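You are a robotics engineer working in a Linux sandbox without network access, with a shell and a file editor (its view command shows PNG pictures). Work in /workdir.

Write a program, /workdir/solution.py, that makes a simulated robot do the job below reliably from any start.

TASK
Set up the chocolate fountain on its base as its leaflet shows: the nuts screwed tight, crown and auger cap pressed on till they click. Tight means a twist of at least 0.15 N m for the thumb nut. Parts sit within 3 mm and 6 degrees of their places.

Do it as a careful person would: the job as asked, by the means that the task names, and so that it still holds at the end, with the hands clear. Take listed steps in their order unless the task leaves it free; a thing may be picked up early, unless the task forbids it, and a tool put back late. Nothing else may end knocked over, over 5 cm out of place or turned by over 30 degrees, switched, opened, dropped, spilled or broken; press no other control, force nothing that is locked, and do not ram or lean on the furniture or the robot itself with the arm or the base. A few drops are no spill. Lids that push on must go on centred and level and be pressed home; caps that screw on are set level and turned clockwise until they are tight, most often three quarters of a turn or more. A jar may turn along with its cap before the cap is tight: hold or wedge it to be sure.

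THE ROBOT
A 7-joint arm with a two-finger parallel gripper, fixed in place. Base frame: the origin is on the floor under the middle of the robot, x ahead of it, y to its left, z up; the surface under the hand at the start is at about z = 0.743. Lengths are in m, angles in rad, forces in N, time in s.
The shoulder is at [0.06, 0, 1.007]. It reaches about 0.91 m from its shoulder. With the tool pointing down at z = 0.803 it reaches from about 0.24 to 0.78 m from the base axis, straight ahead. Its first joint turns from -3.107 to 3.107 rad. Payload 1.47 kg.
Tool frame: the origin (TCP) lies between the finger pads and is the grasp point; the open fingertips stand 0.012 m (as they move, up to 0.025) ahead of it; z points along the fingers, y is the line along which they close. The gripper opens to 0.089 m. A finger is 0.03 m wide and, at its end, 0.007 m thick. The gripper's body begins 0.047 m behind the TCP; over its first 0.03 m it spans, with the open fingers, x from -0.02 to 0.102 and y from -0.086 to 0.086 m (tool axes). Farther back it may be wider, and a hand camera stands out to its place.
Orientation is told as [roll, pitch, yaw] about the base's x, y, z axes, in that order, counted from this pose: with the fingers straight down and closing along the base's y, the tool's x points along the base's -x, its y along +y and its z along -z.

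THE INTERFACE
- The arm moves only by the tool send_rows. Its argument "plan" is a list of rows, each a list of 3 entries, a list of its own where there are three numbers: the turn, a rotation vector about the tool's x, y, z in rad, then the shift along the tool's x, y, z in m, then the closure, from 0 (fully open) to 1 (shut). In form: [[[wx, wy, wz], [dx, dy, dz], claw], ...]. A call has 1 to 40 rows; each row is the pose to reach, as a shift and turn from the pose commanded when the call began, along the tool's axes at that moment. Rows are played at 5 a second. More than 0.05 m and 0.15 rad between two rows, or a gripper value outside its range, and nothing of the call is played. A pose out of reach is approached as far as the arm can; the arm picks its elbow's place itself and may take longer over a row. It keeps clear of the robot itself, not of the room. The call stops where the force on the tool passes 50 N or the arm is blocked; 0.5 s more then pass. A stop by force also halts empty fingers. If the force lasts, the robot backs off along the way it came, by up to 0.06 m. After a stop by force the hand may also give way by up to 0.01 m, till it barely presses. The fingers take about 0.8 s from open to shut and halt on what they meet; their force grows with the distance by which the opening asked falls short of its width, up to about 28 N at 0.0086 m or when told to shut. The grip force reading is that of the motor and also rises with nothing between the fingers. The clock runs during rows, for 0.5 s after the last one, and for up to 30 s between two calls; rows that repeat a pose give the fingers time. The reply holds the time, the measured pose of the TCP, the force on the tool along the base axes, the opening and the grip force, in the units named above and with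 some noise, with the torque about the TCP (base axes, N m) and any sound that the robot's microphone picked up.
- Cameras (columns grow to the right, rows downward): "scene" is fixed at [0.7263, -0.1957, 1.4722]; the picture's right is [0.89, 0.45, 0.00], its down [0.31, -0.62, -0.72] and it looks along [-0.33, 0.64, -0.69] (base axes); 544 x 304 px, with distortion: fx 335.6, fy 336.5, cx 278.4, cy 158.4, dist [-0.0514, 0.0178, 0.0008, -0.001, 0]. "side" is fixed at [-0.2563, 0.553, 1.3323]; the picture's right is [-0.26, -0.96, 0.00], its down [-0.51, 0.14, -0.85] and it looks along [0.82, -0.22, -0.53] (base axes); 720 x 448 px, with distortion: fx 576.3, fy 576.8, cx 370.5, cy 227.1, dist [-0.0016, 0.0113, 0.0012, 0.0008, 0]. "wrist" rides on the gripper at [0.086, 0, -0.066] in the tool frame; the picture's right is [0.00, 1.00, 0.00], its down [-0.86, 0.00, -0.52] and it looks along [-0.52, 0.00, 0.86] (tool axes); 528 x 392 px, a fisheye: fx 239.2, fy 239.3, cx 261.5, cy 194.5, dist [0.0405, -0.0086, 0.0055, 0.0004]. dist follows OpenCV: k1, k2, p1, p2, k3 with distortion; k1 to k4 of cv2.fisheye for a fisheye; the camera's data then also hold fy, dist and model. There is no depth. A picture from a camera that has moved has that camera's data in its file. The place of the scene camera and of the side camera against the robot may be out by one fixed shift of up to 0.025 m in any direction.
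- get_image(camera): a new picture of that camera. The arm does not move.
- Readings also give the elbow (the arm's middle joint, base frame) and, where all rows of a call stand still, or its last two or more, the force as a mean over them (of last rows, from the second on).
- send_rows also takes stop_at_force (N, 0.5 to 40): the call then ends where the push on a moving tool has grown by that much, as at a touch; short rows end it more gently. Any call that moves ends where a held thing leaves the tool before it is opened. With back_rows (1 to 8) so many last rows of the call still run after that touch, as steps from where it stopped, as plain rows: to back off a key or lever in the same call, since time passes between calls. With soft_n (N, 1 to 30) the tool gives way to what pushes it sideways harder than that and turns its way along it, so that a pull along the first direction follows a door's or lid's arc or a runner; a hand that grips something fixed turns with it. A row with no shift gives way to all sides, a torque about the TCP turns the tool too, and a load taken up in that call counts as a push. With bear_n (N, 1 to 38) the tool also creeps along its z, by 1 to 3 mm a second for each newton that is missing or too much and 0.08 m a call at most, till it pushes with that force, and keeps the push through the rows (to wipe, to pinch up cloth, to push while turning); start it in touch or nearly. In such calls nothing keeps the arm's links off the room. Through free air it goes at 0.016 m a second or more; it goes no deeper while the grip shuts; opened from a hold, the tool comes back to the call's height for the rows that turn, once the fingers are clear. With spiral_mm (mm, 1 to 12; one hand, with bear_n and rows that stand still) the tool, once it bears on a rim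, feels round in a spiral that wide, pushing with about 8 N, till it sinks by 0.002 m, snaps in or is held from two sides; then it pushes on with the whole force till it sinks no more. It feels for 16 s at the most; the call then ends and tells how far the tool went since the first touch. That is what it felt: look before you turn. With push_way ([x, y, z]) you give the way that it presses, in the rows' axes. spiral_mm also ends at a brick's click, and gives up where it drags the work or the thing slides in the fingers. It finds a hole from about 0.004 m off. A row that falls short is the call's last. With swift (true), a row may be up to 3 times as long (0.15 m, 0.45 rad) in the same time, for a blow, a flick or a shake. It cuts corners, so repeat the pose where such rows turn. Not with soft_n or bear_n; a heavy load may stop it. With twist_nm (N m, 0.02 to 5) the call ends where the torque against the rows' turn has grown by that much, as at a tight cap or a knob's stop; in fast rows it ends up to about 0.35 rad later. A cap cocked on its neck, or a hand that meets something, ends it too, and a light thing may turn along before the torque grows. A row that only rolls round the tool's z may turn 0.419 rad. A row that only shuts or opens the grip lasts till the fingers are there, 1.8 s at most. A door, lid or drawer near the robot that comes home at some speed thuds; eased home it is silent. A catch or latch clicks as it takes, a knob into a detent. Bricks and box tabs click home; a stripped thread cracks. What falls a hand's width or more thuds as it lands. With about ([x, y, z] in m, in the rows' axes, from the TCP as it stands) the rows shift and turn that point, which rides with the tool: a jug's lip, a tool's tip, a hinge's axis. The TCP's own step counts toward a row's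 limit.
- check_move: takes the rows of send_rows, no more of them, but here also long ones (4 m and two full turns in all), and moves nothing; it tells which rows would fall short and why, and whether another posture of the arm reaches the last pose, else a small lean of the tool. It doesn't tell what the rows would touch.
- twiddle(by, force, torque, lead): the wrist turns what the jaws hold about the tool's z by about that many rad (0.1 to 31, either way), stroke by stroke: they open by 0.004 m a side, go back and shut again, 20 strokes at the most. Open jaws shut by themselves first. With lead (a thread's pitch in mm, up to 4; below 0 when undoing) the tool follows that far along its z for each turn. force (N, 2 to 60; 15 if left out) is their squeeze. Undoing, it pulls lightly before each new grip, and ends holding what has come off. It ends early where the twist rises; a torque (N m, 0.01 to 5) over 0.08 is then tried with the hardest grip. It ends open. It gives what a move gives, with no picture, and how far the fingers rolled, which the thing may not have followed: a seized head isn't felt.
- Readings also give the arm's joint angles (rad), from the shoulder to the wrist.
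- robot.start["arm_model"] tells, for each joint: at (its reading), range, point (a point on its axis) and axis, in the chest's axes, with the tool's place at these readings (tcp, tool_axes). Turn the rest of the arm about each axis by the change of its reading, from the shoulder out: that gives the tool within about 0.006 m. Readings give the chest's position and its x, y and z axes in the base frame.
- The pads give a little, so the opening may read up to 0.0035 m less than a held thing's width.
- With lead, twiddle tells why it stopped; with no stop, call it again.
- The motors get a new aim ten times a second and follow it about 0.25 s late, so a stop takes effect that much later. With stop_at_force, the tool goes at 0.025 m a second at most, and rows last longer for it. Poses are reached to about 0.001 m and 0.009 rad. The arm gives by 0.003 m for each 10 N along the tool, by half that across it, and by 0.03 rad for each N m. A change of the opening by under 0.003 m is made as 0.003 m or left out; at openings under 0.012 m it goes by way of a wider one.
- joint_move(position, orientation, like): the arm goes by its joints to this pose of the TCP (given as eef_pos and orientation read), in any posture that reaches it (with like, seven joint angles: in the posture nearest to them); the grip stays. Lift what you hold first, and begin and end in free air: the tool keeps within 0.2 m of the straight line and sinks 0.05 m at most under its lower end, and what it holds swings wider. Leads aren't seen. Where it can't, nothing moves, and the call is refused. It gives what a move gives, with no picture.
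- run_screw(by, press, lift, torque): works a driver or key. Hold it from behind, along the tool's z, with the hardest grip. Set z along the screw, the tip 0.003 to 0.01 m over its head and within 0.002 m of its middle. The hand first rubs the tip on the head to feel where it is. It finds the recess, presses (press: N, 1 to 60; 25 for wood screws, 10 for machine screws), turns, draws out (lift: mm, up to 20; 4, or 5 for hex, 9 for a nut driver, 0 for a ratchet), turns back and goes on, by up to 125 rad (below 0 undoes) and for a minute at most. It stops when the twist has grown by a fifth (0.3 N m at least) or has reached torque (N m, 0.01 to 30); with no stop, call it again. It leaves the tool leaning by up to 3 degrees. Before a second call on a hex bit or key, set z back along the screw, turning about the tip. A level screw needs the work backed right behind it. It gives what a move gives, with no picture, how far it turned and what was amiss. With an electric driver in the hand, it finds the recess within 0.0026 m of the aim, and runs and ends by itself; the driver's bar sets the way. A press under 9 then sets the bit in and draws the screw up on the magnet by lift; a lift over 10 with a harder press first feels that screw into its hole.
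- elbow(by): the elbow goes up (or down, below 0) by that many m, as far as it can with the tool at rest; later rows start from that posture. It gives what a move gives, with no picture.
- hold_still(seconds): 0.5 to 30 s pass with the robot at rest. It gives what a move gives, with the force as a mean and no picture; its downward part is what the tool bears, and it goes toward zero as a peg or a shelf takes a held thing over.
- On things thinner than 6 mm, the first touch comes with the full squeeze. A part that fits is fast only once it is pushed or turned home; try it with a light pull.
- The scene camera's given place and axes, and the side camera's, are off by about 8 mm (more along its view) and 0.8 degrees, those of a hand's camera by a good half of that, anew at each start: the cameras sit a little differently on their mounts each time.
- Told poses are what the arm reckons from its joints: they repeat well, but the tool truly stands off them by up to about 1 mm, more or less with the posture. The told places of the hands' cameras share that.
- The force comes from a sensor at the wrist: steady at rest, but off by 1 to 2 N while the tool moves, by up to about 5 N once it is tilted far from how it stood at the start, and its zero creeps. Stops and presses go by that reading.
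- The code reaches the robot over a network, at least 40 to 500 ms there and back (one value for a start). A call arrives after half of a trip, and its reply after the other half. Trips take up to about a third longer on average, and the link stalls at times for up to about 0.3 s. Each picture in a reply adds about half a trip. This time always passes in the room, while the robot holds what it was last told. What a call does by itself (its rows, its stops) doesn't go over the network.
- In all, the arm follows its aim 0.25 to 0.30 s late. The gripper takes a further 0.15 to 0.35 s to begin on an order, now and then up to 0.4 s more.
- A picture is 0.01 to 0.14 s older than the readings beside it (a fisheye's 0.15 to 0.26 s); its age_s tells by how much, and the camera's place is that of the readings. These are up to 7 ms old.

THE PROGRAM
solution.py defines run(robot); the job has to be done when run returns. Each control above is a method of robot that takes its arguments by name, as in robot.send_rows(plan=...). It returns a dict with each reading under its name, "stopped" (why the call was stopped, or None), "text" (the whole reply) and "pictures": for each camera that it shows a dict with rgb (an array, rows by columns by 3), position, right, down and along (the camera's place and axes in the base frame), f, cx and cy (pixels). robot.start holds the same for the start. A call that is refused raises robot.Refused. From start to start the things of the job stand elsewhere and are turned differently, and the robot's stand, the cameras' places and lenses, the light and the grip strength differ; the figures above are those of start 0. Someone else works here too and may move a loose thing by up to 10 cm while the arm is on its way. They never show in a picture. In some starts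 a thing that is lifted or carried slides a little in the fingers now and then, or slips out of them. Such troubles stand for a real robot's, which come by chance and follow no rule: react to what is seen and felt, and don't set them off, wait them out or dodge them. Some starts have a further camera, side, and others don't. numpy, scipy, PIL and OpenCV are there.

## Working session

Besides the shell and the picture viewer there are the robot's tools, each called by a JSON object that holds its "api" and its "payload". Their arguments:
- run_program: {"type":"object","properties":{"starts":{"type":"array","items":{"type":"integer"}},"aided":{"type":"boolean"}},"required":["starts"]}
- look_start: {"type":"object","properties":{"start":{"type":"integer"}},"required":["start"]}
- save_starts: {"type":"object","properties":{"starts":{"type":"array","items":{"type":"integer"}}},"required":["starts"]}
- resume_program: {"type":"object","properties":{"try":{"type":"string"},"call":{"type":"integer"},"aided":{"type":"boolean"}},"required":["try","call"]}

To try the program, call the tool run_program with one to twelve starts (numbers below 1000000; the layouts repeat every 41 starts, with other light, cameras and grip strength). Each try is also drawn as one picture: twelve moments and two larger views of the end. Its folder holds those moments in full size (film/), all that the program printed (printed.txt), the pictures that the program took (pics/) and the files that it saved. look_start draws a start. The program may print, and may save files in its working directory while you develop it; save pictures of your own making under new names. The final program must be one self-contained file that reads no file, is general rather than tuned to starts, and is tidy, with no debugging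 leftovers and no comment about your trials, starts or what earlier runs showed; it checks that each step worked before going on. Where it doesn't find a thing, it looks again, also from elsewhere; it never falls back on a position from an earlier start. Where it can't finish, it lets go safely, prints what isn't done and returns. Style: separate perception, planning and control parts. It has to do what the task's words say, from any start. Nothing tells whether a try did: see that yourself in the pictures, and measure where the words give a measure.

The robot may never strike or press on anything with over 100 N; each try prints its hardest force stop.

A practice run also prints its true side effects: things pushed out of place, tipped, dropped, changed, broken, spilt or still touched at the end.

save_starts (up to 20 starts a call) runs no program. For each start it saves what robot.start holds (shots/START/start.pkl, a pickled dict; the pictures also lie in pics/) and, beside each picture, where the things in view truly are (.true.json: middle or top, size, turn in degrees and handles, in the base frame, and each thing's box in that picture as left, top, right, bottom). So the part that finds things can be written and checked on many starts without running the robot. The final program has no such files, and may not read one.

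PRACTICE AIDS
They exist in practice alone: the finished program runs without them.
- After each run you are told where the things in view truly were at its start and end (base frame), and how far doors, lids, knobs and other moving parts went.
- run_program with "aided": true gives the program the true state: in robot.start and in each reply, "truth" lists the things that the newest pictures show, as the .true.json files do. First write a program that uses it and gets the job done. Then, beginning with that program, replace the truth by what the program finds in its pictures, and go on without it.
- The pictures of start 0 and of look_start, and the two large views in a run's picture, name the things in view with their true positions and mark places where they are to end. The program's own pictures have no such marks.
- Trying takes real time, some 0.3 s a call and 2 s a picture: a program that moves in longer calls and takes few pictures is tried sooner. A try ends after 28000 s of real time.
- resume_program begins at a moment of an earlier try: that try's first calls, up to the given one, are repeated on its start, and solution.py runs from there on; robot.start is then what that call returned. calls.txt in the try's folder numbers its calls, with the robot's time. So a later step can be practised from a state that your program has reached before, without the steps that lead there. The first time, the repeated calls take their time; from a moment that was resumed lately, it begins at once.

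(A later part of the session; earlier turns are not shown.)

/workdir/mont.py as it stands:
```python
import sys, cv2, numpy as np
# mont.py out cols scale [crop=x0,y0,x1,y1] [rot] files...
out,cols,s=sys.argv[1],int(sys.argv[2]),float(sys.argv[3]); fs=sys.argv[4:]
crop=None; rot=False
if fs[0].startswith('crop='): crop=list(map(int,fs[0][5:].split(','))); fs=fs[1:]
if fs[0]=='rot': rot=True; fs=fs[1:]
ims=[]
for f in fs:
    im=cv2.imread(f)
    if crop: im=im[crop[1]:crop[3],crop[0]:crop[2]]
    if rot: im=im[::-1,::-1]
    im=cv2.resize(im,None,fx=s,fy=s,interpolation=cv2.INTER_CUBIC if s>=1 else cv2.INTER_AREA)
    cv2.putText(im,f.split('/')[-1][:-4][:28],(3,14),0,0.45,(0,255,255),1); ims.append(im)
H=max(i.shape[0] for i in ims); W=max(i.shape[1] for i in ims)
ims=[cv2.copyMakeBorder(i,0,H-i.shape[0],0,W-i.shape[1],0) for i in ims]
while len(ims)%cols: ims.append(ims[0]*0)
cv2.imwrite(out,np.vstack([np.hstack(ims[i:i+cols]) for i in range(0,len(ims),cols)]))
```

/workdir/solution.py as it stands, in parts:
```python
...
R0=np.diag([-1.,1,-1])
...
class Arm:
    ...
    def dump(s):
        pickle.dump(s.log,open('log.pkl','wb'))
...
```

View /workdir/tmp/a.png

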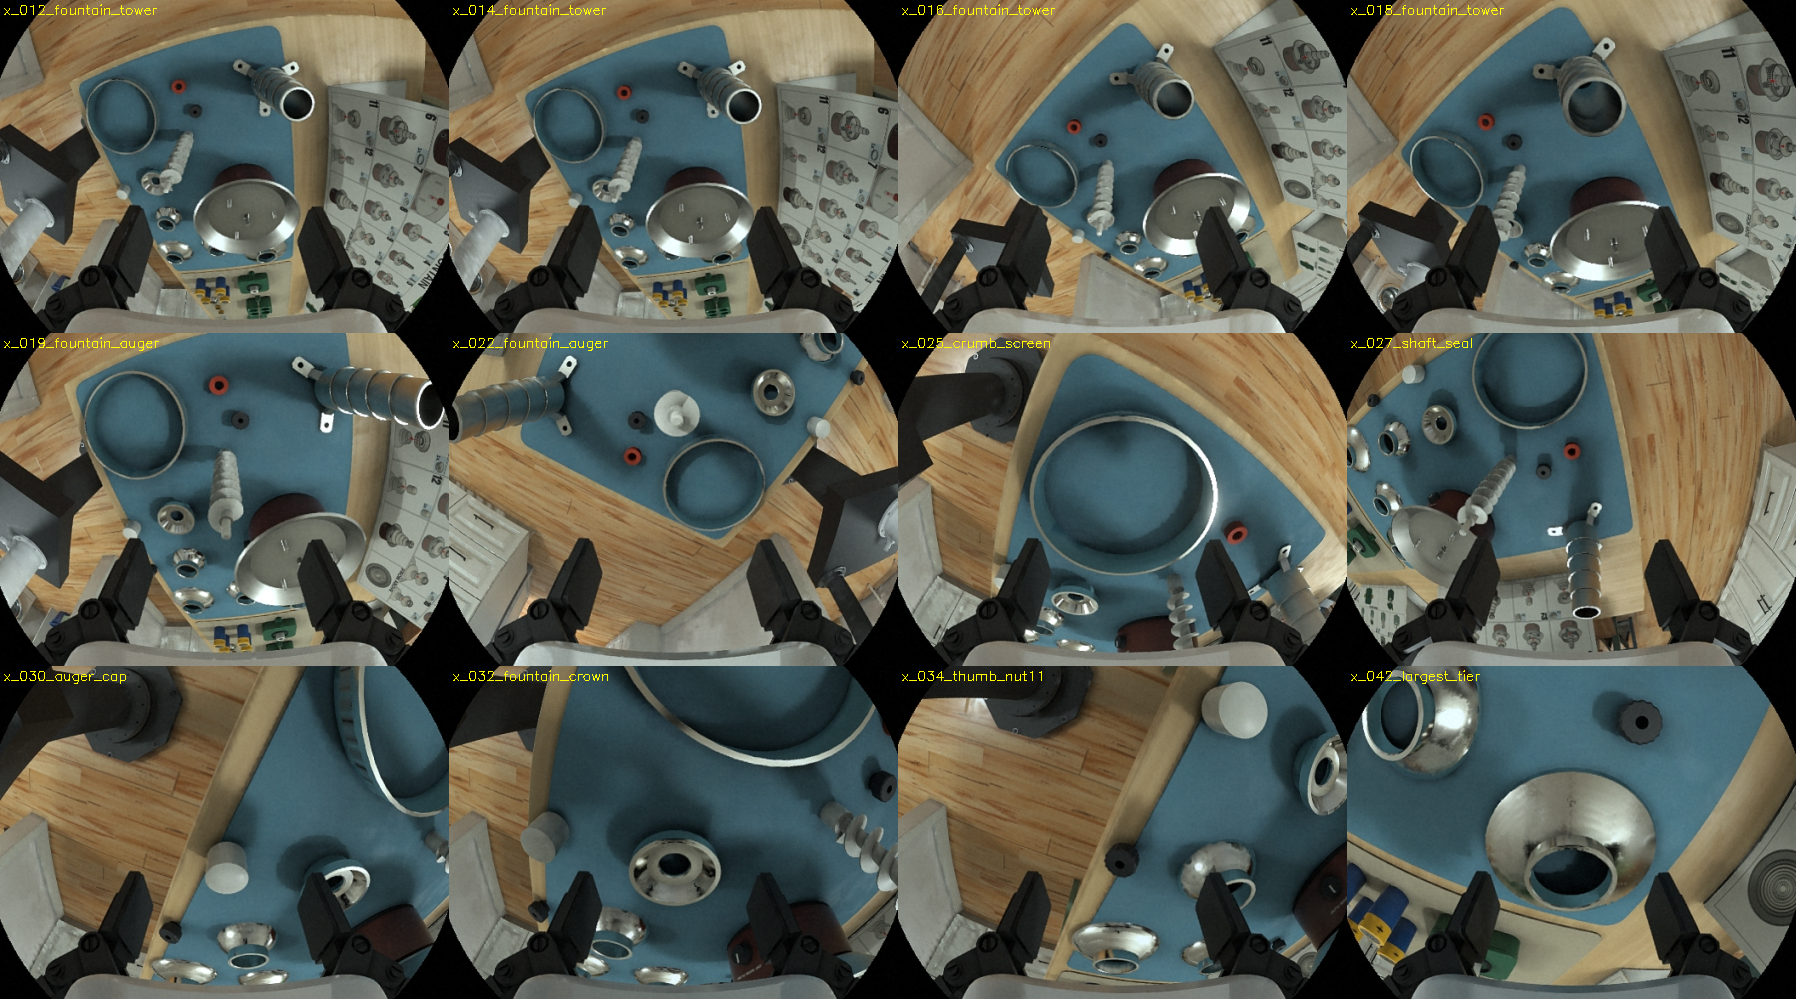

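View /workdir/tmp/b.png

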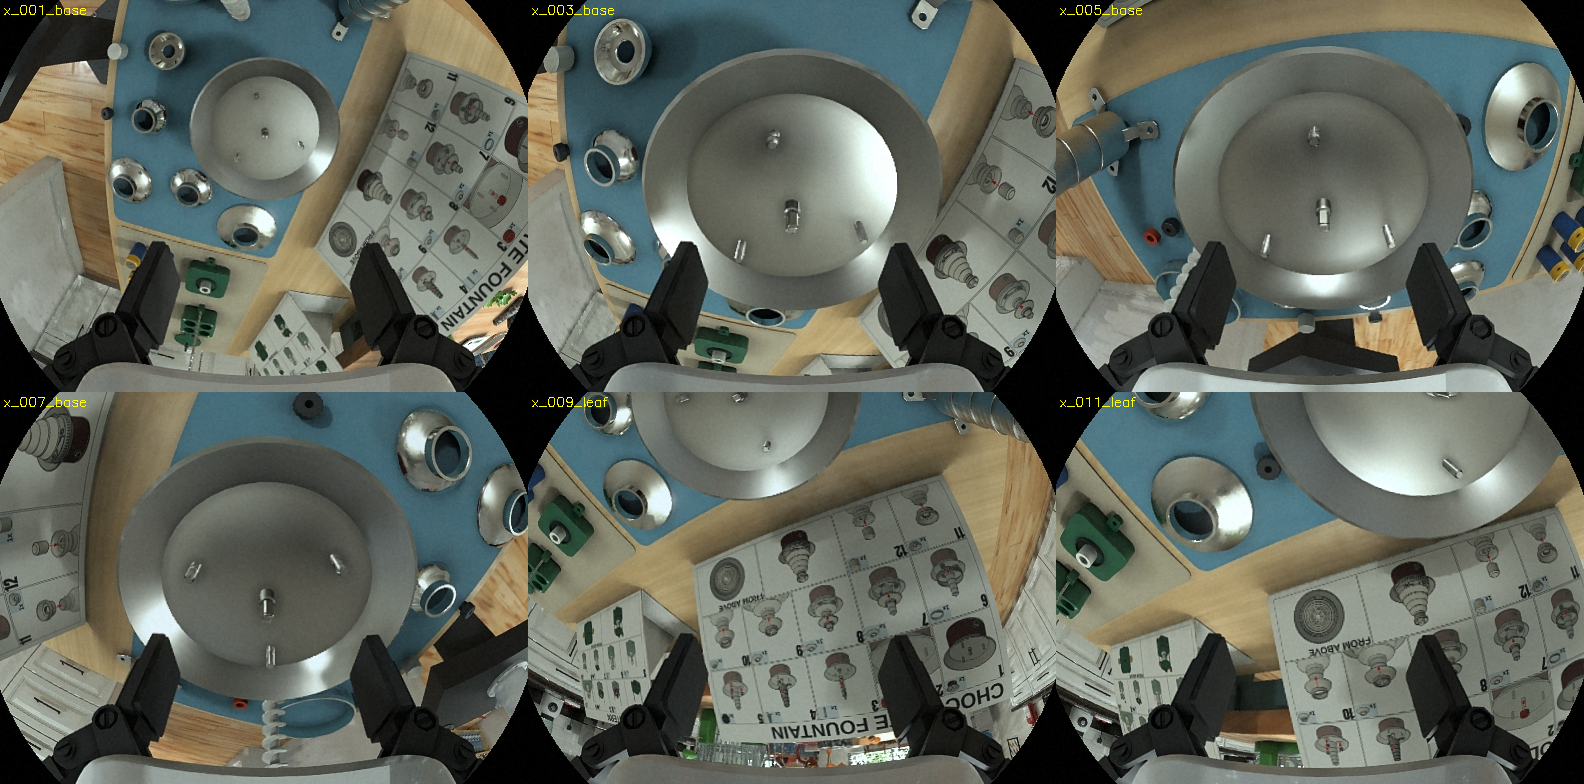

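```bash
mkdir -p /workdir/dev/src /workdir/dev/exp && cd /workdir/dev && cat > exp/head.py <<'EOF'
import numpy as np, cv2, pickle, time
from scipy.spatial.transform import Rotation as Rot
np.set_printoptions(suppress=True,linewidth=200,precision=4)
DOWN=np.diag([1.,-1,-1]); UP=np.array([0,0,1.]); SH=np.array([0.06,0,1.007])
def rot(v): return Rot.from_rotvec(v).as_matrix()
def rz(a): return rot([0,0,a])
def att(h,lean=0.): return rz(h)@DOWN@rot([0,lean,0])
def wrap(a): return (a+np.pi)%(2*np.pi)-np.pi
def azim(p): return np.arctan2(p[1],p[0]-0.06)
def tipz(w):
    s=0.035465-(0.0889-w)/2
    return 0.0121+np.sqrt(0.055**2-s*s)-0.042039
def dirv(h): return np.array([np.cos(h),np.sin(h),0.])
class Arm:
    def __init__(s,robot):
        s.r=robot; s.n=0; s.log=[]; s.truth=robot.start.get('truth')
        rep=robot.start
        if 'eef_pos' not in rep: rep=robot.hold_still(seconds=0.5)
        s.take(rep); s.sync(); s.claw=0. if s.w>0.085 else (1. if rep['grip_force']>15 else 1-s.w/0.0888)
    def sync(s): s.cp,s.cR=s.p.copy(),s.R.copy()
    def take(s,rep):
        s.rep=rep; s.p=np.array(rep['eef_pos']); s.R=Rot.from_euler('xyz',rep['orientation']).as_matrix()@np.diag([-1.,1,-1]); s.w=rep['gripper_width']; s.F=np.array(rep['wrist_force']); s.T=np.array(rep['torque'])
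        return rep
    def show(s,tag=''):
        r=s.rep; extra=[l for l in r['text'].split('\n') if not l.startswith(('time_s','eef_pos','orientation','wrist_force','torque','gripper_w','grip_force','joint','elbow','chest','truth'))]
        print(f"{s.n} {tag} t={r['time_s']} p={r['eef_pos']} o={r['orientation']} F={r['wrist_force']} T={r['torque']} w={s.w} g={r['grip_force']}",r['stopped'] or '',' | '.join(extra)[:400])
    def send(s,poses,tag='',claw=None,free=True,**kw):
        if claw is not None: s.claw=claw
        while poses:
            now,poses=poses[:40],poses[40:]
            plan=[[[float(x) for x in Rot.from_matrix(s.cR.T@R).as_rotvec()],[float(x) for x in s.cR.T@(p-s.cp)],float(s.claw)] for p,R in now]
            s.take(s.r.send_rows(plan=plan,**kw)); s.n+=1
            s.cp,s.cR=now[-1][0].copy(),now[-1][1].copy()
            if s.rep['stopped'] or (free and np.linalg.norm(s.p-s.cp)>0.003) or 'bear_n' in kw or 'soft_n' in kw: s.sync(); break
        if tag is not None: s.show(tag)
        return s.rep
    def line(s,p0,R0,p,R,step=0.04,turn=0.12):
        p=np.array(p,float); w=Rot.from_matrix(R0.T@R).as_rotvec()
        n=int(max(1,np.ceil(np.linalg.norm(p-p0)/step),np.ceil(np.linalg.norm(w)/turn)))
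        return [(p0+(p-p0)*k/n,R0@rot(w*k/n)) for k in range(1,n+1)]
    def move(s,p,R=None,tag='',claw=None,step=0.04,turn=0.12,hold=0,**kw):
        L=s.line(s.cp,s.cR,p,s.cR if R is None else R,step,turn)
        return s.send(L+[L[-1]]*hold,tag,claw,**kw)
    def hl(s):
        y=s.cR[:,1]; h=np.arctan2(y[0],-y[1]); z=s.cR[:,2]
        return h,np.arctan2(z@dirv(h),-z[2])
    def travel(s,p,h,lean=0.,zs=0.98,tag='travel',claw=None,hold=2):
        p=np.array(p,float); h0,l0=s.hl(); a=s.cp.copy(); a[2]=max(a[2],zs); b=p.copy(); b[2]=max(p[2],zs)
        L=s.line(s.cp,s.cR,a,s.cR)
        r0=-s.rep['joint angles'][6]; r0=r0+wrap(h0-azim(a)-r0); r1=wrap(h-azim(b)); h0=azim(a)+r0; h1=azim(b)+r1
        n=int(max(1,np.ceil(np.linalg.norm(b-a)/0.04),np.ceil(np.hypot(h1-h0,lean-l0)/0.13)))
        L+=[(a+(b-a)*k/n,att(h0+(h1-h0)*k/n,l0+(lean-l0)*k/n)) for k in range(1,n+1)]
        L+=s.line(b,L[-1][1],p,L[-1][1],0.03)
        return s.send(L+[L[-1]]*hold,tag,claw)
    def grip(s,w,tag='grip',rows=2): return s.send([(s.cp,s.cR)]*rows,tag,float(np.clip(1-w/0.0888,0,1)),free=False)
    def still(s,t=0.5,tag='still'): s.take(s.r.hold_still(seconds=t)); s.n+=1; s.show(tag)
    def snap(s,tag,cam='wrist',names=()):
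        rep=s.r.get_image(camera=cam); s.n+=1
        s.log.append((tag,rep,s.p.copy(),s.R.copy(),s.w)); s.truth=rep.get('truth',s.truth)
        cv2.imwrite(f'x_{len(s.log):03d}_{tag}.png',rep['pictures'][cam]['rgb'][...,::-1]); pickle.dump(s.log,open('log.pkl','wb'))
        for t in s.truth or []:
            if any(n in t['name'] for n in names): print('     ',t['name'],t['centre'],t['yaw'],t['tilt'],t['foot_top_z'])
        return rep
    def find(s,name): return [t for t in s.truth if name in t['name']]
EOF
cat > exp/e1.py <<'EOF'
def run(robot):
    a=Arm(robot); B=np.array(a.find('fountain base')[0]['centre']); B[2]=0.815
    c=np.array(a.find('seal')[0]['centre']); A=np.array(a.find('auger')[0]['centre'])
    h=-0.3
    a.travel([c[0],c[1],0.80],h,claw=0.5); a.snap('seal')
    a.move([c[0],c[1],0.743+0.0015+0.025],step=0.01,hold=2); a.snap('seal')
    a.grip(0.020); a.still(); a.snap('seal_g'); a.grip(0.016); a.still(); a.snap('seal_g'); a.grip(0.0); a.still(); a.snap('seal_g',names=['seal'])
    a.grip(0.03); a.grip(0.020)
    a.travel([B[0],B[1],0.815+0.024+0.0265+0.004],h,hold=3); a.snap('over',names=['seal','base']); a.still()
    for k in range(30):
        a.move(a.cp-0.001*UP,hold=1,free=False,tag='dn')
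        if a.F[2]>25: break
    a.snap('down',names=['seal','base'])
    a.grip(0.035); a.move(a.cp+0.04*UP,hold=2); a.snap('after',names=['seal','base'])
EOF
cat exp/head.py exp/e1.py > ../solution.py
```

```text
(no output)
```

{"api": "run_program", "payload": {"starts": [4], "aided": true}}

```text
start 4: the program ran to its end; ended at 61 s after 52 calls; force stops 0; side effects: none; picture: runs/007_start4/film.png
truly, at the start (base frame, m): fountain base middle [0.55, -0.107, 0.791], turned -90.0 degrees; shaft seal middle [0.505, 0.126, 0.748], turned -178.0 degrees; fountain auger middle [0.47, 0.033, 0.824], turned -90.0 degrees; fountain tower middle [0.644, 0.137, 0.821], turned -75.0 degrees; crumb screen middle [0.365, 0.111, 0.755], turned -90.0 degrees; largest tier middle [0.573, -0.335, 0.756], turned -90.0 degrees; large tier middle [0.318, -0.324, 0.756], turned 94.0 degrees; small tier middle [0.448, -0.298, 0.756], turned -93.0 degrees; smallest tier middle [0.378, -0.193, 0.756], turned -99.0 degrees; thumb nut middle [0.544, 0.074, 0.751], turned 97.0 degrees; thumb nut middle [0.306, -0.206, 0.751], turned 32.0 degrees; thumb nut middle [0.412, -0.097, 0.751], turned -77.0 degrees; fountain crown middle [0.404, -0.009, 0.754], turned -67.0 degrees; auger cap middle [0.342, -0.087, 0.757], turned 64.0 degrees; lantern cell middle [0.418, -0.468, 0.774], turned -90.0 degrees; lantern cell middle [0.35, -0.468, 0.774], turned -90.0 degrees
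truly, at the end (base frame, m): fountain base middle [0.55, -0.107, 0.791], turned -90.0 degrees; shaft seal middle [0.55, -0.107, 0.826], turned -175.0 degrees; fountain auger middle [0.47, 0.033, 0.824], turned -90.0 degrees; fountain tower middle [0.644, 0.137, 0.821], turned -75.0 degrees; crumb screen middle [0.365, 0.111, 0.755], turned -90.0 degrees; largest tier middle [0.573, -0.335, 0.756], turned -90.0 degrees; large tier middle [0.318, -0.324, 0.756], turned 94.0 degrees; small tier middle [0.448, -0.298, 0.756], turned -93.0 degrees; smallest tier middle [0.378, -0.193, 0.756], turned -99.0 degrees; thumb nut middle [0.544, 0.074, 0.751], turned 97.0 degrees; thumb nut middle [0.306, -0.206, 0.751], turned 32.0 degrees; thumb nut middle [0.412, -0.097, 0.751], turned -77.0 degrees; fountain crown middle [0.404, -0.009, 0.754], turned -67.0 degrees; auger cap middle [0.342, -0.087, 0.757], turned 64.0 degrees; chocolate fountain leaflet middle [0.814, -0.213, 0.873], turned -82.0 degrees; lantern cell middle [0.418, -0.468, 0.774], turned -90.0 degrees
0.0204 g=1.3  
33 dn t=42.5 p=[0.5497, -0.107, 0.854] o=[-0.002, 0.0, 2.841] F=[0.1, -0.2, 0.1] T=[0.02, 0.0, 0.0] w=0.0204 g=2.1  
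34 dn t=43.6 p=[0.5497, -0.1071, 0.853] o=[-0.002, 0.0, 2.841] F=[0.0, -0.2, 0.0] T=[0.03, -0.01, 0.0] w=0.0204 g=1.7  
35 dn t=44.6 p=[0.5497, -0.107, 0.852] o=[-0.002, 0.0, 2.841] F=[0.0, -0.3, -0.1] T=[0.04, 0.0, 0.0] w=0.0204 g=1.3  
36 dn t=45.6 p=[0.5497, -0.107, 0.852] o=[-0.002, 0.0, 2.841] F=[0.1, -0.3, -0.1] T=[0.03, 0.01, 0.0] w=0.0204 g=1.7  
37 dn t=46.7 p=[0.5499, -0.107, 0.8509] o=[-0.002, 0.0, 2.841] F=[0.3, -0.4, -0.1] T=[0.06, 0.04, 0.01] w=0.0204 g=2.0  
38 dn t=47.7 p=[0.5503, -0.1071, 0.8505] o=[-0.002, 0.0, 2.841] F=[-0.4, -0.1, 2.5] T=[0.04, 0.02, 0.01] w=0.0204 g=1.5  
39 dn t=48.8 p=[0.5504, -0.1073, 0.8493] o=[-0.002, 0.002, 2.841] F=[0.5, -0.4, 2.4] T=[0.04, 0.0, 0.01] w=0.0204 g=1.4  
40 dn t=49.8 p=[0.5505, -0.1073, 0.8485] o=[-0.002, 0.002, 2.841] F=[0.1, -0.3, 3.1] T=[0.06, 0.0, -0.01] w=0.0204 g=1.6  
41 dn t=50.8 p=[0.5504, -0.1072, 0.8477] o=[-0.002, 0.002, 2.841] F=[0.2, -0.2, 3.4] T=[0.04, 0.02, 0.0] w=0.0204 g=1.4  
42 dn t=51.9 p=[0.5501, -0.107, 0.8472] o=[-0.002, 0.002, 2.841] F=[1.4, -1.1, 3.0] T=[0.01, -0.01, 0.0] w=0.0204 g=1.8  
43 dn t=52.9 p=[0.5501, -0.107, 0.8455] o=[-0.002, 0.002, 2.841] F=[0.1, -0.3, 3.4] T=[0.04, 0.02, 0.0] w=0.0204 g=1.5  
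44 dn t=53.9 p=[0.5499, -0.1071, 0.845] o=[-0.002, 0.002, 2.841] F=[0.0, -0.3, 3.2] T=[0.04, -0.01, 0.0] w=0.0204 g=1.6  
45 dn t=55.0 p=[0.5502, -0.1069, 0.844] o=[-0.002, 0.002, 2.841] F=[0.2, -0.4, 3.0] T=[0.05, -0.01, 0.0] w=0.0204 g=1.8  
46 dn t=56.0 p=[0.5502, -0.1069, 0.843] o=[-0.002, 0.002, 2.841] F=[0.3, -0.4, 3.0] T=[0.06, 0.01, 0.0] w=0.0204 g=2.1  
47 dn t=57.0 p=[0.55, -0.107, 0.8419] o=[-0.002, 0.002, 2.841] F=[0.3, -0.7, 2.7] T=[0.08, 0.0, 0.0] w=0.0204 g=0.9  
48 dn t=58.1 p=[0.5498, -0.1071, 0.8402] o=[-0.002, 0.0, 2.841] F=[0.1, -0.2, 1.8] T=[0.03, -0.01, -0.01] w=0.0199 g=1.3  
      fountain base [0.55, -0.107, 0.791] -90.0 0 [0.743, 0.84]
      shaft seal [0.55, -0.107, 0.826] -175.0 3 [0.82, 0.832]
50 grip t=59.6 p=[0.5496, -0.1067, 0.8397] o=[-0.002, 0.0, 2.841] F=[0.3, -0.1, 0.4] T=[0.03, 0.03, 0.0] w=0.0353 g=0.1  mean force: [0.05, 0.26, 1.5]
51  t=61.1 p=[0.55, -0.1068, 0.8798] o=[-0.002, 0.0, 2.841] F=[0.1, -0.2, -0.1] T=[0.02, 0.02, 0.0] w=0.0353 g=0.1  mean force: [-0.06, -0.18, 0.08]
      fountain base [0.55, -0.107, 0.791] -90.0 0 [0.743, 0.84]
      shaft seal [0.55, -0.107, 0.826] -175.0 3 [0.82, 0.832]
```

```bash
cd /workdir && head -20 runs/007_start4/printed.txt | cut -c1-220; python3 mont.py tmp/a.png 4 1.6 crop=130,110,400,330 runs/007_start4/x_*.png
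```

```text
1 travel t=7.4 p=[0.5047, 0.1259, 0.7998] o=[-0.002, 0.0, 2.841] F=[0.1, 0.1, -0.3] T=[-0.03, 0.02, 0.0] w=0.0439 g=0.1  mean force: [0.39, 0.13, -0.54]
3  t=9.4 p=[0.505, 0.1264, 0.7697] o=[-0.002, 0.0, 2.841] F=[0.0, -0.1, -0.1] T=[0.01, -0.02, 0.0] w=0.0439 g=0.0  mean force: [0.1, -0.09, -0.16]
5 grip t=11.4 p=[0.505, 0.1264, 0.7698] o=[-0.002, 0.0, 2.841] F=[0.1, 0.0, 0.0] T=[-0.01, -0.01, 0.0] w=0.0209 g=1.2  mean force: [0.0, -0.11, -0.06]
6 still t=12.4 p=[0.505, 0.1264, 0.7698] o=[-0.002, 0.0, 2.841] F=[0.0, -0.1, -0.1] T=[0.02, -0.01, -0.01] w=0.0209 g=0.3  mean force: [0.02, -0.11, -0.04]
8 grip t=13.8 p=[0.5051, 0.1264, 0.77] o=[-0.002, 0.0, 2.841] F=[0.2, -0.1, 0.5] T=[0.02, -0.01, 0.0] w=0.018 g=8.3  mean force: [0.05, -0.09, 0.21]
9 still t=14.9 p=[0.5051, 0.1264, 0.77] o=[-0.002, 0.0, 2.841] F=[0.3, -0.1, 0.5] T=[0.03, -0.02, 0.0] w=0.018 g=8.3  mean force: [0.26, 0.0, 0.49]
11 grip t=17.0 p=[0.505, 0.1264, 0.77] o=[-0.002, 0.0, 2.841] F=[0.1, -0.2, -0.1] T=[0.04, 0.0, 0.0] w=0.0151 g=25.4  mean force: [0.12, -0.14, 0.08]
12 still t=18.1 p=[0.505, 0.1264, 0.77] o=[-0.002, 0.0, 2.841] F=[0.0, -0.2, -0.1] T=[0.03, -0.01, 0.0] w=0.0151 g=25.3  mean force: [0.03, -0.22, -0.09]
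      shaft seal [0.505, 0.126, 0.748] -176.0 0 [0.743, 0.753]
14 grip t=19.9 p=[0.505, 0.1264, 0.7701] o=[-0.002, 0.0, 2.841] F=[0.2, -0.2, -0.1] T=[0.03, 0.01, 0.0] w=0.0295 g=0.1  mean force: [0.09, -0.2, -0.1]
15 grip t=21.3 p=[0.505, 0.1264, 0.7701] o=[-0.002, 0.0, 2.841] F=[0.2, -0.2, -0.1] T=[0.03, 0.01, 0.0] w=0.0199 g=1.3  mean force: [0.14, -0.21, -0.11]
16 travel t=25.8 p=[0.5497, -0.1072, 0.8694] o=[-0.002, 0.0, 2.841] F=[0.1, -0.3, -0.1] T=[0.04, 0.01, 0.0] w=0.0199 g=1.3  mean force: [0.35, -0.23, -0.32]
      fountain base [0.55, -0.107, 0.791] -90.0 0 [0.743, 0.84]
      shaft seal [0.55, -0.107, 0.847] -176.0 0 [0.842, 0.852]
18 still t=27.0 p=[0.5498, -0.1071, 0.8695] o=[-0.002, 0.0, 2.841] F=[0.1, -0.3, -0.1] T=[0.04, 0.01, 0.0] w=0.0204 g=1.5  mean force: [0.09, -0.27, -0.07]
19 dn t=28.0 p=[0.5498, -0.107, 0.8682] o=[-0.002, 0.0, 2.841] F=[0.1, -0.3, 0.0] T=[0.04, 0.0, 0.01] w=0.0199 g=1.5  
20 dn t=29.1 p=[0.5498, -0.1069, 0.8672] o=[-0.002, 0.0, 2.841] F=[0.2, -0.3, 0.0] T=[0.05, 0.02, 0.01] w=0.0204 g=0.9  
21 dn t=30.1 p=[0.5496, -0.1069, 0.8661] o=[-0.002, 0.0, 2.841] F=[0.2, -0.2, -0.2] T=[0.02, 0.02, 0.01] w=0.0199 g=1.5  
22 dn t=31.1 p=[0.5499, -0.107, 0.8652] o=[-0.002, 0.0, 2.841] F=[0.1, -0.2, 0.0] T=[0.03, 0.02, 0.0] w=0.0199 g=1.0  
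23 dn t=32.2 p=[0.5496, -0.1071, 0.8639] o=[-0.002, 0.0, 2.841] F=[0.2, -0.2, 0.0] T=[0.02, 0.03, 0.0] w=0.0199 g=1.3  
```

View /workdir/tmp/a.png

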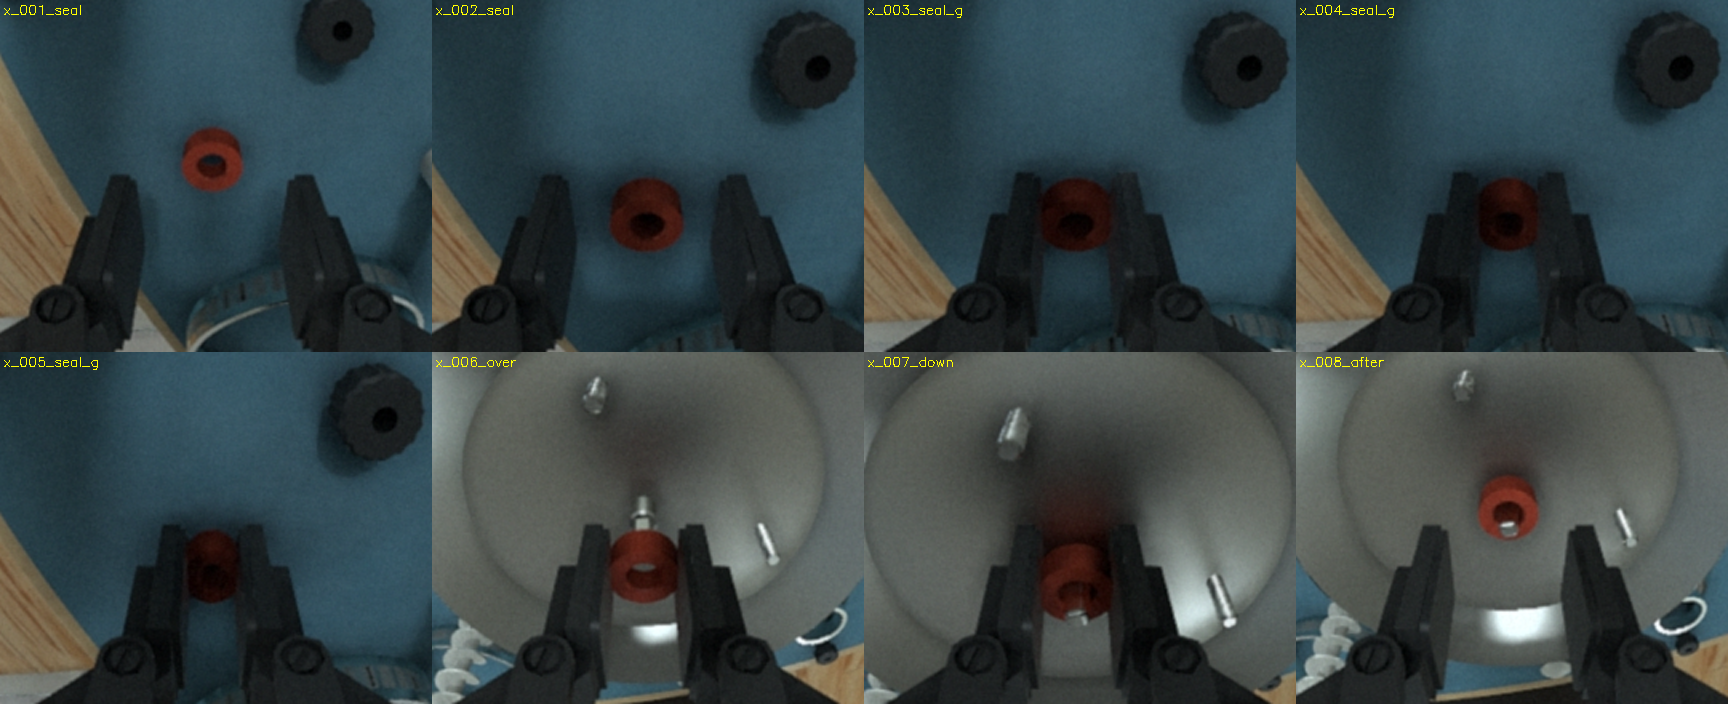

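```bash
cd /workdir/dev && tail -3 ../runs/007_start4/calls.txt; cat > exp/e2.py <<'EOF'
def run(robot):
    a=Arm(robot); B=np.array([0.55,-0.107,0.815]); A=np.array([0.47,0.033,0.743])
    h=-0.3
    a.move([B[0],B[1],0.815+0.025+0.02],att(h),claw=1-0.0125/0.0888,hold=3)
    for k in range(14):
        a.move(a.cp-0.001*UP,hold=1,free=False,tag='dn')
        if a.F[2]>30: break
    a.move(a.cp+0.04*UP,hold=2,claw=0.5); a.snap('after',names=['seal','base'])
    a.travel([A[0],A[1],0.743+0.162-0.035],h,zs=0.96); a.snap('auger')
    a.grip(0.023); a.still(); a.snap('auger_g',names=['auger']);  a.grip(0.0); a.still(); a.snap('auger_g',names=['auger'])
    a.move(a.cp+0.05*UP,hold=3)
    a.travel([B[0],B[1],0.815+0.127+0.027],h+0.75,zs=1.0,hold=3); a.snap('over',names=['fountain auger']); a.snap('over','side')
    for k in range(30):
        a.move(a.cp-0.001*UP,hold=1,free=False,tag='dn')
        if a.F[2]>8: break
    a.snap('down',names=['fountain auger','base'])
EOF
cat exp/head.py exp/e2.py > ../solution.py
```

```text
50 59.6 s send_rows
51 61.1 s send_rows
52 61.1 s get_image
```

{"api": "resume_program", "payload": {"try": "007_start4", "call": 51, "aided": true}}

```text
start 4: the program ran to its end; ended at 104 s after 41 calls; force stops 0; side effects: cf auger is still touched; picture: runs/008_start4/film.png
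truly, at the start (base frame, m): fountain base middle [0.55, -0.107, 0.791], turned -90.0 degrees; shaft seal middle [0.505, 0.126, 0.748], turned -178.0 degrees; fountain auger middle [0.47, 0.033, 0.824], turned -90.0 degrees; fountain tower middle [0.644, 0.137, 0.821], turned -75.0 degrees; crumb screen middle [0.365, 0.111, 0.755], turned -90.0 degrees; largest tier middle [0.573, -0.335, 0.756], turned -90.0 degrees; large tier middle [0.318, -0.324, 0.756], turned 94.0 degrees; small tier middle [0.448, -0.298, 0.756], turned -93.0 degrees; smallest tier middle [0.378, -0.193, 0.756], turned -99.0 degrees; thumb nut middle [0.544, 0.074, 0.751], turned 97.0 degrees; thumb nut middle [0.306, -0.206, 0.751], turned 32.0 degrees; thumb nut middle [0.412, -0.097, 0.751], turned -77.0 degrees; fountain crown middle [0.404, -0.009, 0.754], turned -67.0 degrees; auger cap middle [0.342, -0.087, 0.757], turned 64.0 degrees; lantern cell middle [0.418, -0.468, 0.774], turned -90.0 degrees; lantern cell middle [0.35, -0.468, 0.774], turned -90.0 degrees
truly, at the end (base frame, m): fountain base middle [0.55, -0.107, 0.791], turned -90.0 degrees; shaft seal middle [0.55, -0.107, 0.821], turned -175.0 degrees; fountain auger middle [0.55, -0.107, 0.917], turned -47.0 degrees; fountain tower middle [0.644, 0.137, 0.821], turned -75.0 degrees; crumb screen middle [0.365, 0.111, 0.755], turned -90.0 degrees; largest tier middle [0.573, -0.335, 0.756], turned -90.0 degrees; large tier middle [0.318, -0.324, 0.756], turned 94.0 degrees; small tier middle [0.448, -0.298, 0.756], turned -93.0 degrees; smallest tier middle [0.378, -0.193, 0.756], turned -99.0 degrees; thumb nut middle [0.544, 0.074, 0.751], turned 97.0 degrees; thumb nut middle [0.306, -0.206, 0.751], turned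 32.0 degrees; thumb nut middle [0.412, -0.097, 0.751], turned -77.0 degrees; fountain crown middle [0.404, -0.009, 0.754], turned -67.0 degrees; auger cap middle [0.342, -0.087, 0.757], turned 64.0 degrees; chocolate fountain leaflet middle [0.814, -0.213, 0.873], turned -82.0 degrees; lantern cell middle [0.418, -0.468, 0.774], turned -90.0 degrees
01, 0.05, 0.0] w=0.0259 g=17.6  mean force: [0.17, -0.2, 0.04]
      fountain auger [0.47, 0.033, 0.824] -90.0 0 [0.743, 0.905]
      auger cap [0.342, -0.087, 0.757] 64.0 0 [0.743, 0.771]
23 grip t=86.4 p=[0.4699, 0.0328, 0.8697] o=[0.003, 0.0, 2.842] F=[0.1, -0.2, 0.1] T=[0.01, 0.03, 0.01] w=0.0259 g=27.4  mean force: [0.17, -0.19, 0.07]
24 still t=87.5 p=[0.4699, 0.0328, 0.8697] o=[0.003, 0.0, 2.842] F=[0.2, -0.2, 0.1] T=[0.03, 0.03, 0.0] w=0.0259 g=27.4  mean force: [0.19, -0.19, 0.09]
      fountain auger [0.47, 0.033, 0.824] -90.0 0 [0.743, 0.905]
      auger cap [0.342, -0.087, 0.757] 64.0 0 [0.743, 0.771]
26  t=89.3 p=[0.4696, 0.0328, 0.9201] o=[0.003, 0.0, 2.842] F=[0.2, -0.4, -0.3] T=[0.05, 0.02, 0.0] w=0.0259 g=27.4  mean force: [0.03, -0.35, -0.11]
27 travel t=92.5 p=[0.55, -0.1071, 0.9684] o=[0.003, -0.002, -2.688] F=[0.0, -0.2, -0.1] T=[0.02, 0.0, 0.01] w=0.0259 g=26.9  mean force: [0.2, -0.37, -0.38]
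      fountain auger [0.55, -0.107, 0.923] -47.0 0 [0.842, 1.004]
30 dn t=93.9 p=[0.5499, -0.107, 0.9683] o=[0.003, -0.002, -2.688] F=[0.0, -0.3, -0.2] T=[0.04, 0.0, 0.01] w=0.0259 g=27.0  
31 dn t=94.9 p=[0.5499, -0.1072, 0.9672] o=[0.003, -0.002, -2.688] F=[0.0, -0.2, 0.0] T=[0.02, -0.01, 0.01] w=0.0259 g=26.8  
32 dn t=95.9 p=[0.5497, -0.107, 0.966] o=[0.003, -0.002, -2.688] F=[0.3, -0.2, -0.2] T=[0.02, 0.04, 0.01] w=0.0259 g=27.6  
33 dn t=97.0 p=[0.55, -0.1071, 0.9649] o=[0.003, -0.002, -2.688] F=[0.3, -0.3, -0.2] T=[0.03, 0.04, 0.01] w=0.0259 g=27.4  
34 dn t=98.0 p=[0.5497, -0.1072, 0.9637] o=[0.003, -0.002, -2.688] F=[0.2, -0.2, -0.3] T=[0.03, 0.02, 0.0] w=0.0259 g=27.0  
35 dn t=99.0 p=[0.5497, -0.1069, 0.9629] o=[0.003, -0.002, -2.688] F=[0.2, -0.2, -0.1] T=[0.05, 0.03, 0.0] w=0.0259 g=27.2  
36 dn t=100.1 p=[0.5498, -0.1069, 0.9629] o=[0.003, -0.002, -2.688] F=[-0.1, -0.2, 2.3] T=[0.06, 0.08, 0.0] w=0.0259 g=27.0  
37 dn t=101.1 p=[0.5498, -0.1069, 0.9629] o=[0.003, -0.002, -2.688] F=[-0.4, -0.1, 4.0] T=[0.07, 0.12, 0.0] w=0.0259 g=27.5  
38 dn t=102.2 p=[0.5499, -0.1069, 0.9629] o=[0.003, -0.004, -2.688] F=[-0.9, 0.0, 5.6] T=[0.08, 0.17, 0.0] w=0.0259 g=27.1  
39 dn t=103.2 p=[0.5501, -0.1069, 0.9629] o=[0.002, -0.004, -2.688] F=[-1.5, 0.0, 7.2] T=[0.11, 0.23, 0.0] w=0.0259 g=27.3  
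40 dn t=104.2 p=[0.5503, -0.1069, 0.9627] o=[0.002, -0.004, -2.688] F=[-1.8, 0.2, 8.7] T=[0.12, 0.29, 0.0] w=0.0259 g=27.9  
      fountain base [0.55, -0.107, 0.791] -90.0 0 [0.743, 0.84]
      fountain auger [0.55, -0.107, 0.917] -47.0 0 [0.836, 0.998]
```

```bash
cd /workdir && head -19 runs/008_start4/printed.txt | cut -c1-150; tail -2 runs/008_start4/calls.txt; python3 mont.py tmp/a.png 4 1.6 crop=130,110,400,392 runs/008_start4/x_00[1-57]*.png; cd dev; cat > exp/e3.py <<'EOF'
def run(robot):
    a=Arm(robot); B=np.array([0.55,-0.107,0.815]); a.claw=1.
    h=-0.3
    for d in (30,22,16,12,8,4,0):
        a.move([B[0],B[1],0.967],tag=None,hold=1,free=False); a.sync()
        a.move([B[0],B[1],0.966],att(h+np.radians(d)),hold=2,tag=None)
        a.move([B[0],B[1],0.959],step=0.001,hold=2,free=False,tag=f'try{d}')
        if a.F[2]<3: break
    a.snap('down',names=['fountain auger','base'])
    for k in range(20):
        a.move(a.cp-0.001*UP,hold=1,free=False,tag='dn')
        if a.F[2]>12: break
    a.snap('down',names=['fountain auger','seal'])
EOF
cat exp/head.py exp/e3.py > ../solution.py
```

```text
1  t=62.5 p=[0.5499, -0.1076, 0.8594] o=[-0.002, 0.0, 2.841] F=[0.3, -0.3, -0.2] T=[0.05, 0.04, 0.0] w=0.012 g=0.1  mean force: [0.32, -0.39, -0.23]
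2 dn t=63.5 p=[0.55, -0.1074, 0.8585] o=[-0.002, 0.0, 2.841] F=[0.2, -0.3, 0.1] T=[0.03, 0.03, 0.01] w=0.012 g=0.0  
3 dn t=64.6 p=[0.5497, -0.1076, 0.8574] o=[-0.002, 0.0, 2.841] F=[0.2, -0.3, 0.2] T=[0.05, 0.02, 0.0] w=0.012 g=0.1  
4 dn t=65.6 p=[0.5499, -0.1074, 0.8566] o=[-0.002, 0.0, 2.841] F=[0.1, -0.3, 0.0] T=[0.05, 0.01, 0.01] w=0.012 g=0.0  
5 dn t=66.6 p=[0.5502, -0.1074, 0.8565] o=[-0.002, 0.002, 2.841] F=[0.3, -0.3, 1.6] T=[0.07, -0.01, 0.01] w=0.012 g=0.0  
6 dn t=67.7 p=[0.5501, -0.1074, 0.8563] o=[-0.002, 0.0, 2.841] F=[0.0, -0.1, 2.6] T=[0.06, 0.03, 0.0] w=0.012 g=0.4  
7 dn t=68.7 p=[0.5499, -0.1074, 0.856] o=[-0.002, 0.0, 2.841] F=[-1.1, 0.1, 4.6] T=[0.06, 0.05, 0.01] w=0.012 g=0.0  
8 dn t=69.8 p=[0.5501, -0.1074, 0.8555] o=[-0.002, 0.002, 2.841] F=[-1.1, 0.1, 5.5] T=[0.06, 0.07, 0.01] w=0.012 g=0.2  
9 dn t=70.8 p=[0.5502, -0.1074, 0.8554] o=[-0.002, 0.0, 2.841] F=[-1.8, 0.2, 6.3] T=[0.06, 0.09, 0.01] w=0.012 g=0.1  
10 dn t=71.8 p=[0.5502, -0.1074, 0.8549] o=[-0.002, 0.0, 2.841] F=[-3.0, 0.4, 8.4] T=[0.08, 0.12, 0.01] w=0.012 g=0.0  
11 dn t=72.9 p=[0.5503, -0.1072, 0.8546] o=[-0.002, 0.0, 2.841] F=[-3.8, 0.6, 10.1] T=[0.1, 0.15, 0.01] w=0.012 g=0.0  
12 dn t=73.9 p=[0.5502, -0.1074, 0.854] o=[-0.002, 0.0, 2.841] F=[-4.3, 0.9, 11.0] T=[0.07, 0.18, 0.01] w=0.012 g=0.2  
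13 dn t=74.9 p=[0.55, -0.1074, 0.8534] o=[-0.002, 0.0, 2.841] F=[-4.5, 0.8, 11.4] T=[0.08, 0.18, 0.01] w=0.012 g=0.3  
14 dn t=76.0 p=[0.5499, -0.1074, 0.8527] o=[-0.002, 0.0, 2.841] F=[-4.8, 0.9, 11.4] T=[0.08, 0.17, 0.01] w=0.012 g=0.2  
15 dn t=77.0 p=[0.5502, -0.1074, 0.8511] o=[-0.002, 0.0, 2.841] F=[-5.0, 1.0, 11.5] T=[0.06, 0.16, 0.01] w=0.012 g=0.3  
16  t=78.5 p=[0.5497, -0.1073, 0.8857] o=[0.002, 0.0, 2.842] F=[0.1, -0.2, 0.1] T=[0.02, 0.02, 0.0] w=0.0439 g=0.1  mean force: [-0.06, -0.2, 0.25]
      fountain base [0.55, -0.107, 0.791] -90.0 0 [0.743, 0.84]
      shaft seal [0.55, -0.107, 0.821] -175.0 1 [0.816, 0.826]
18 travel t=81.6 p=[0.4698, 0.0329, 0.8695] o=[0.003, -0.002, 2.842] F=[0.2, -0.1, 0.0] T=[0.01, 0.03, 0.01] w=0.0439 g=0.0  mean force: [0.4, -0.13, 
91 104.2 s send_rows
92 104.3 s get_image
```

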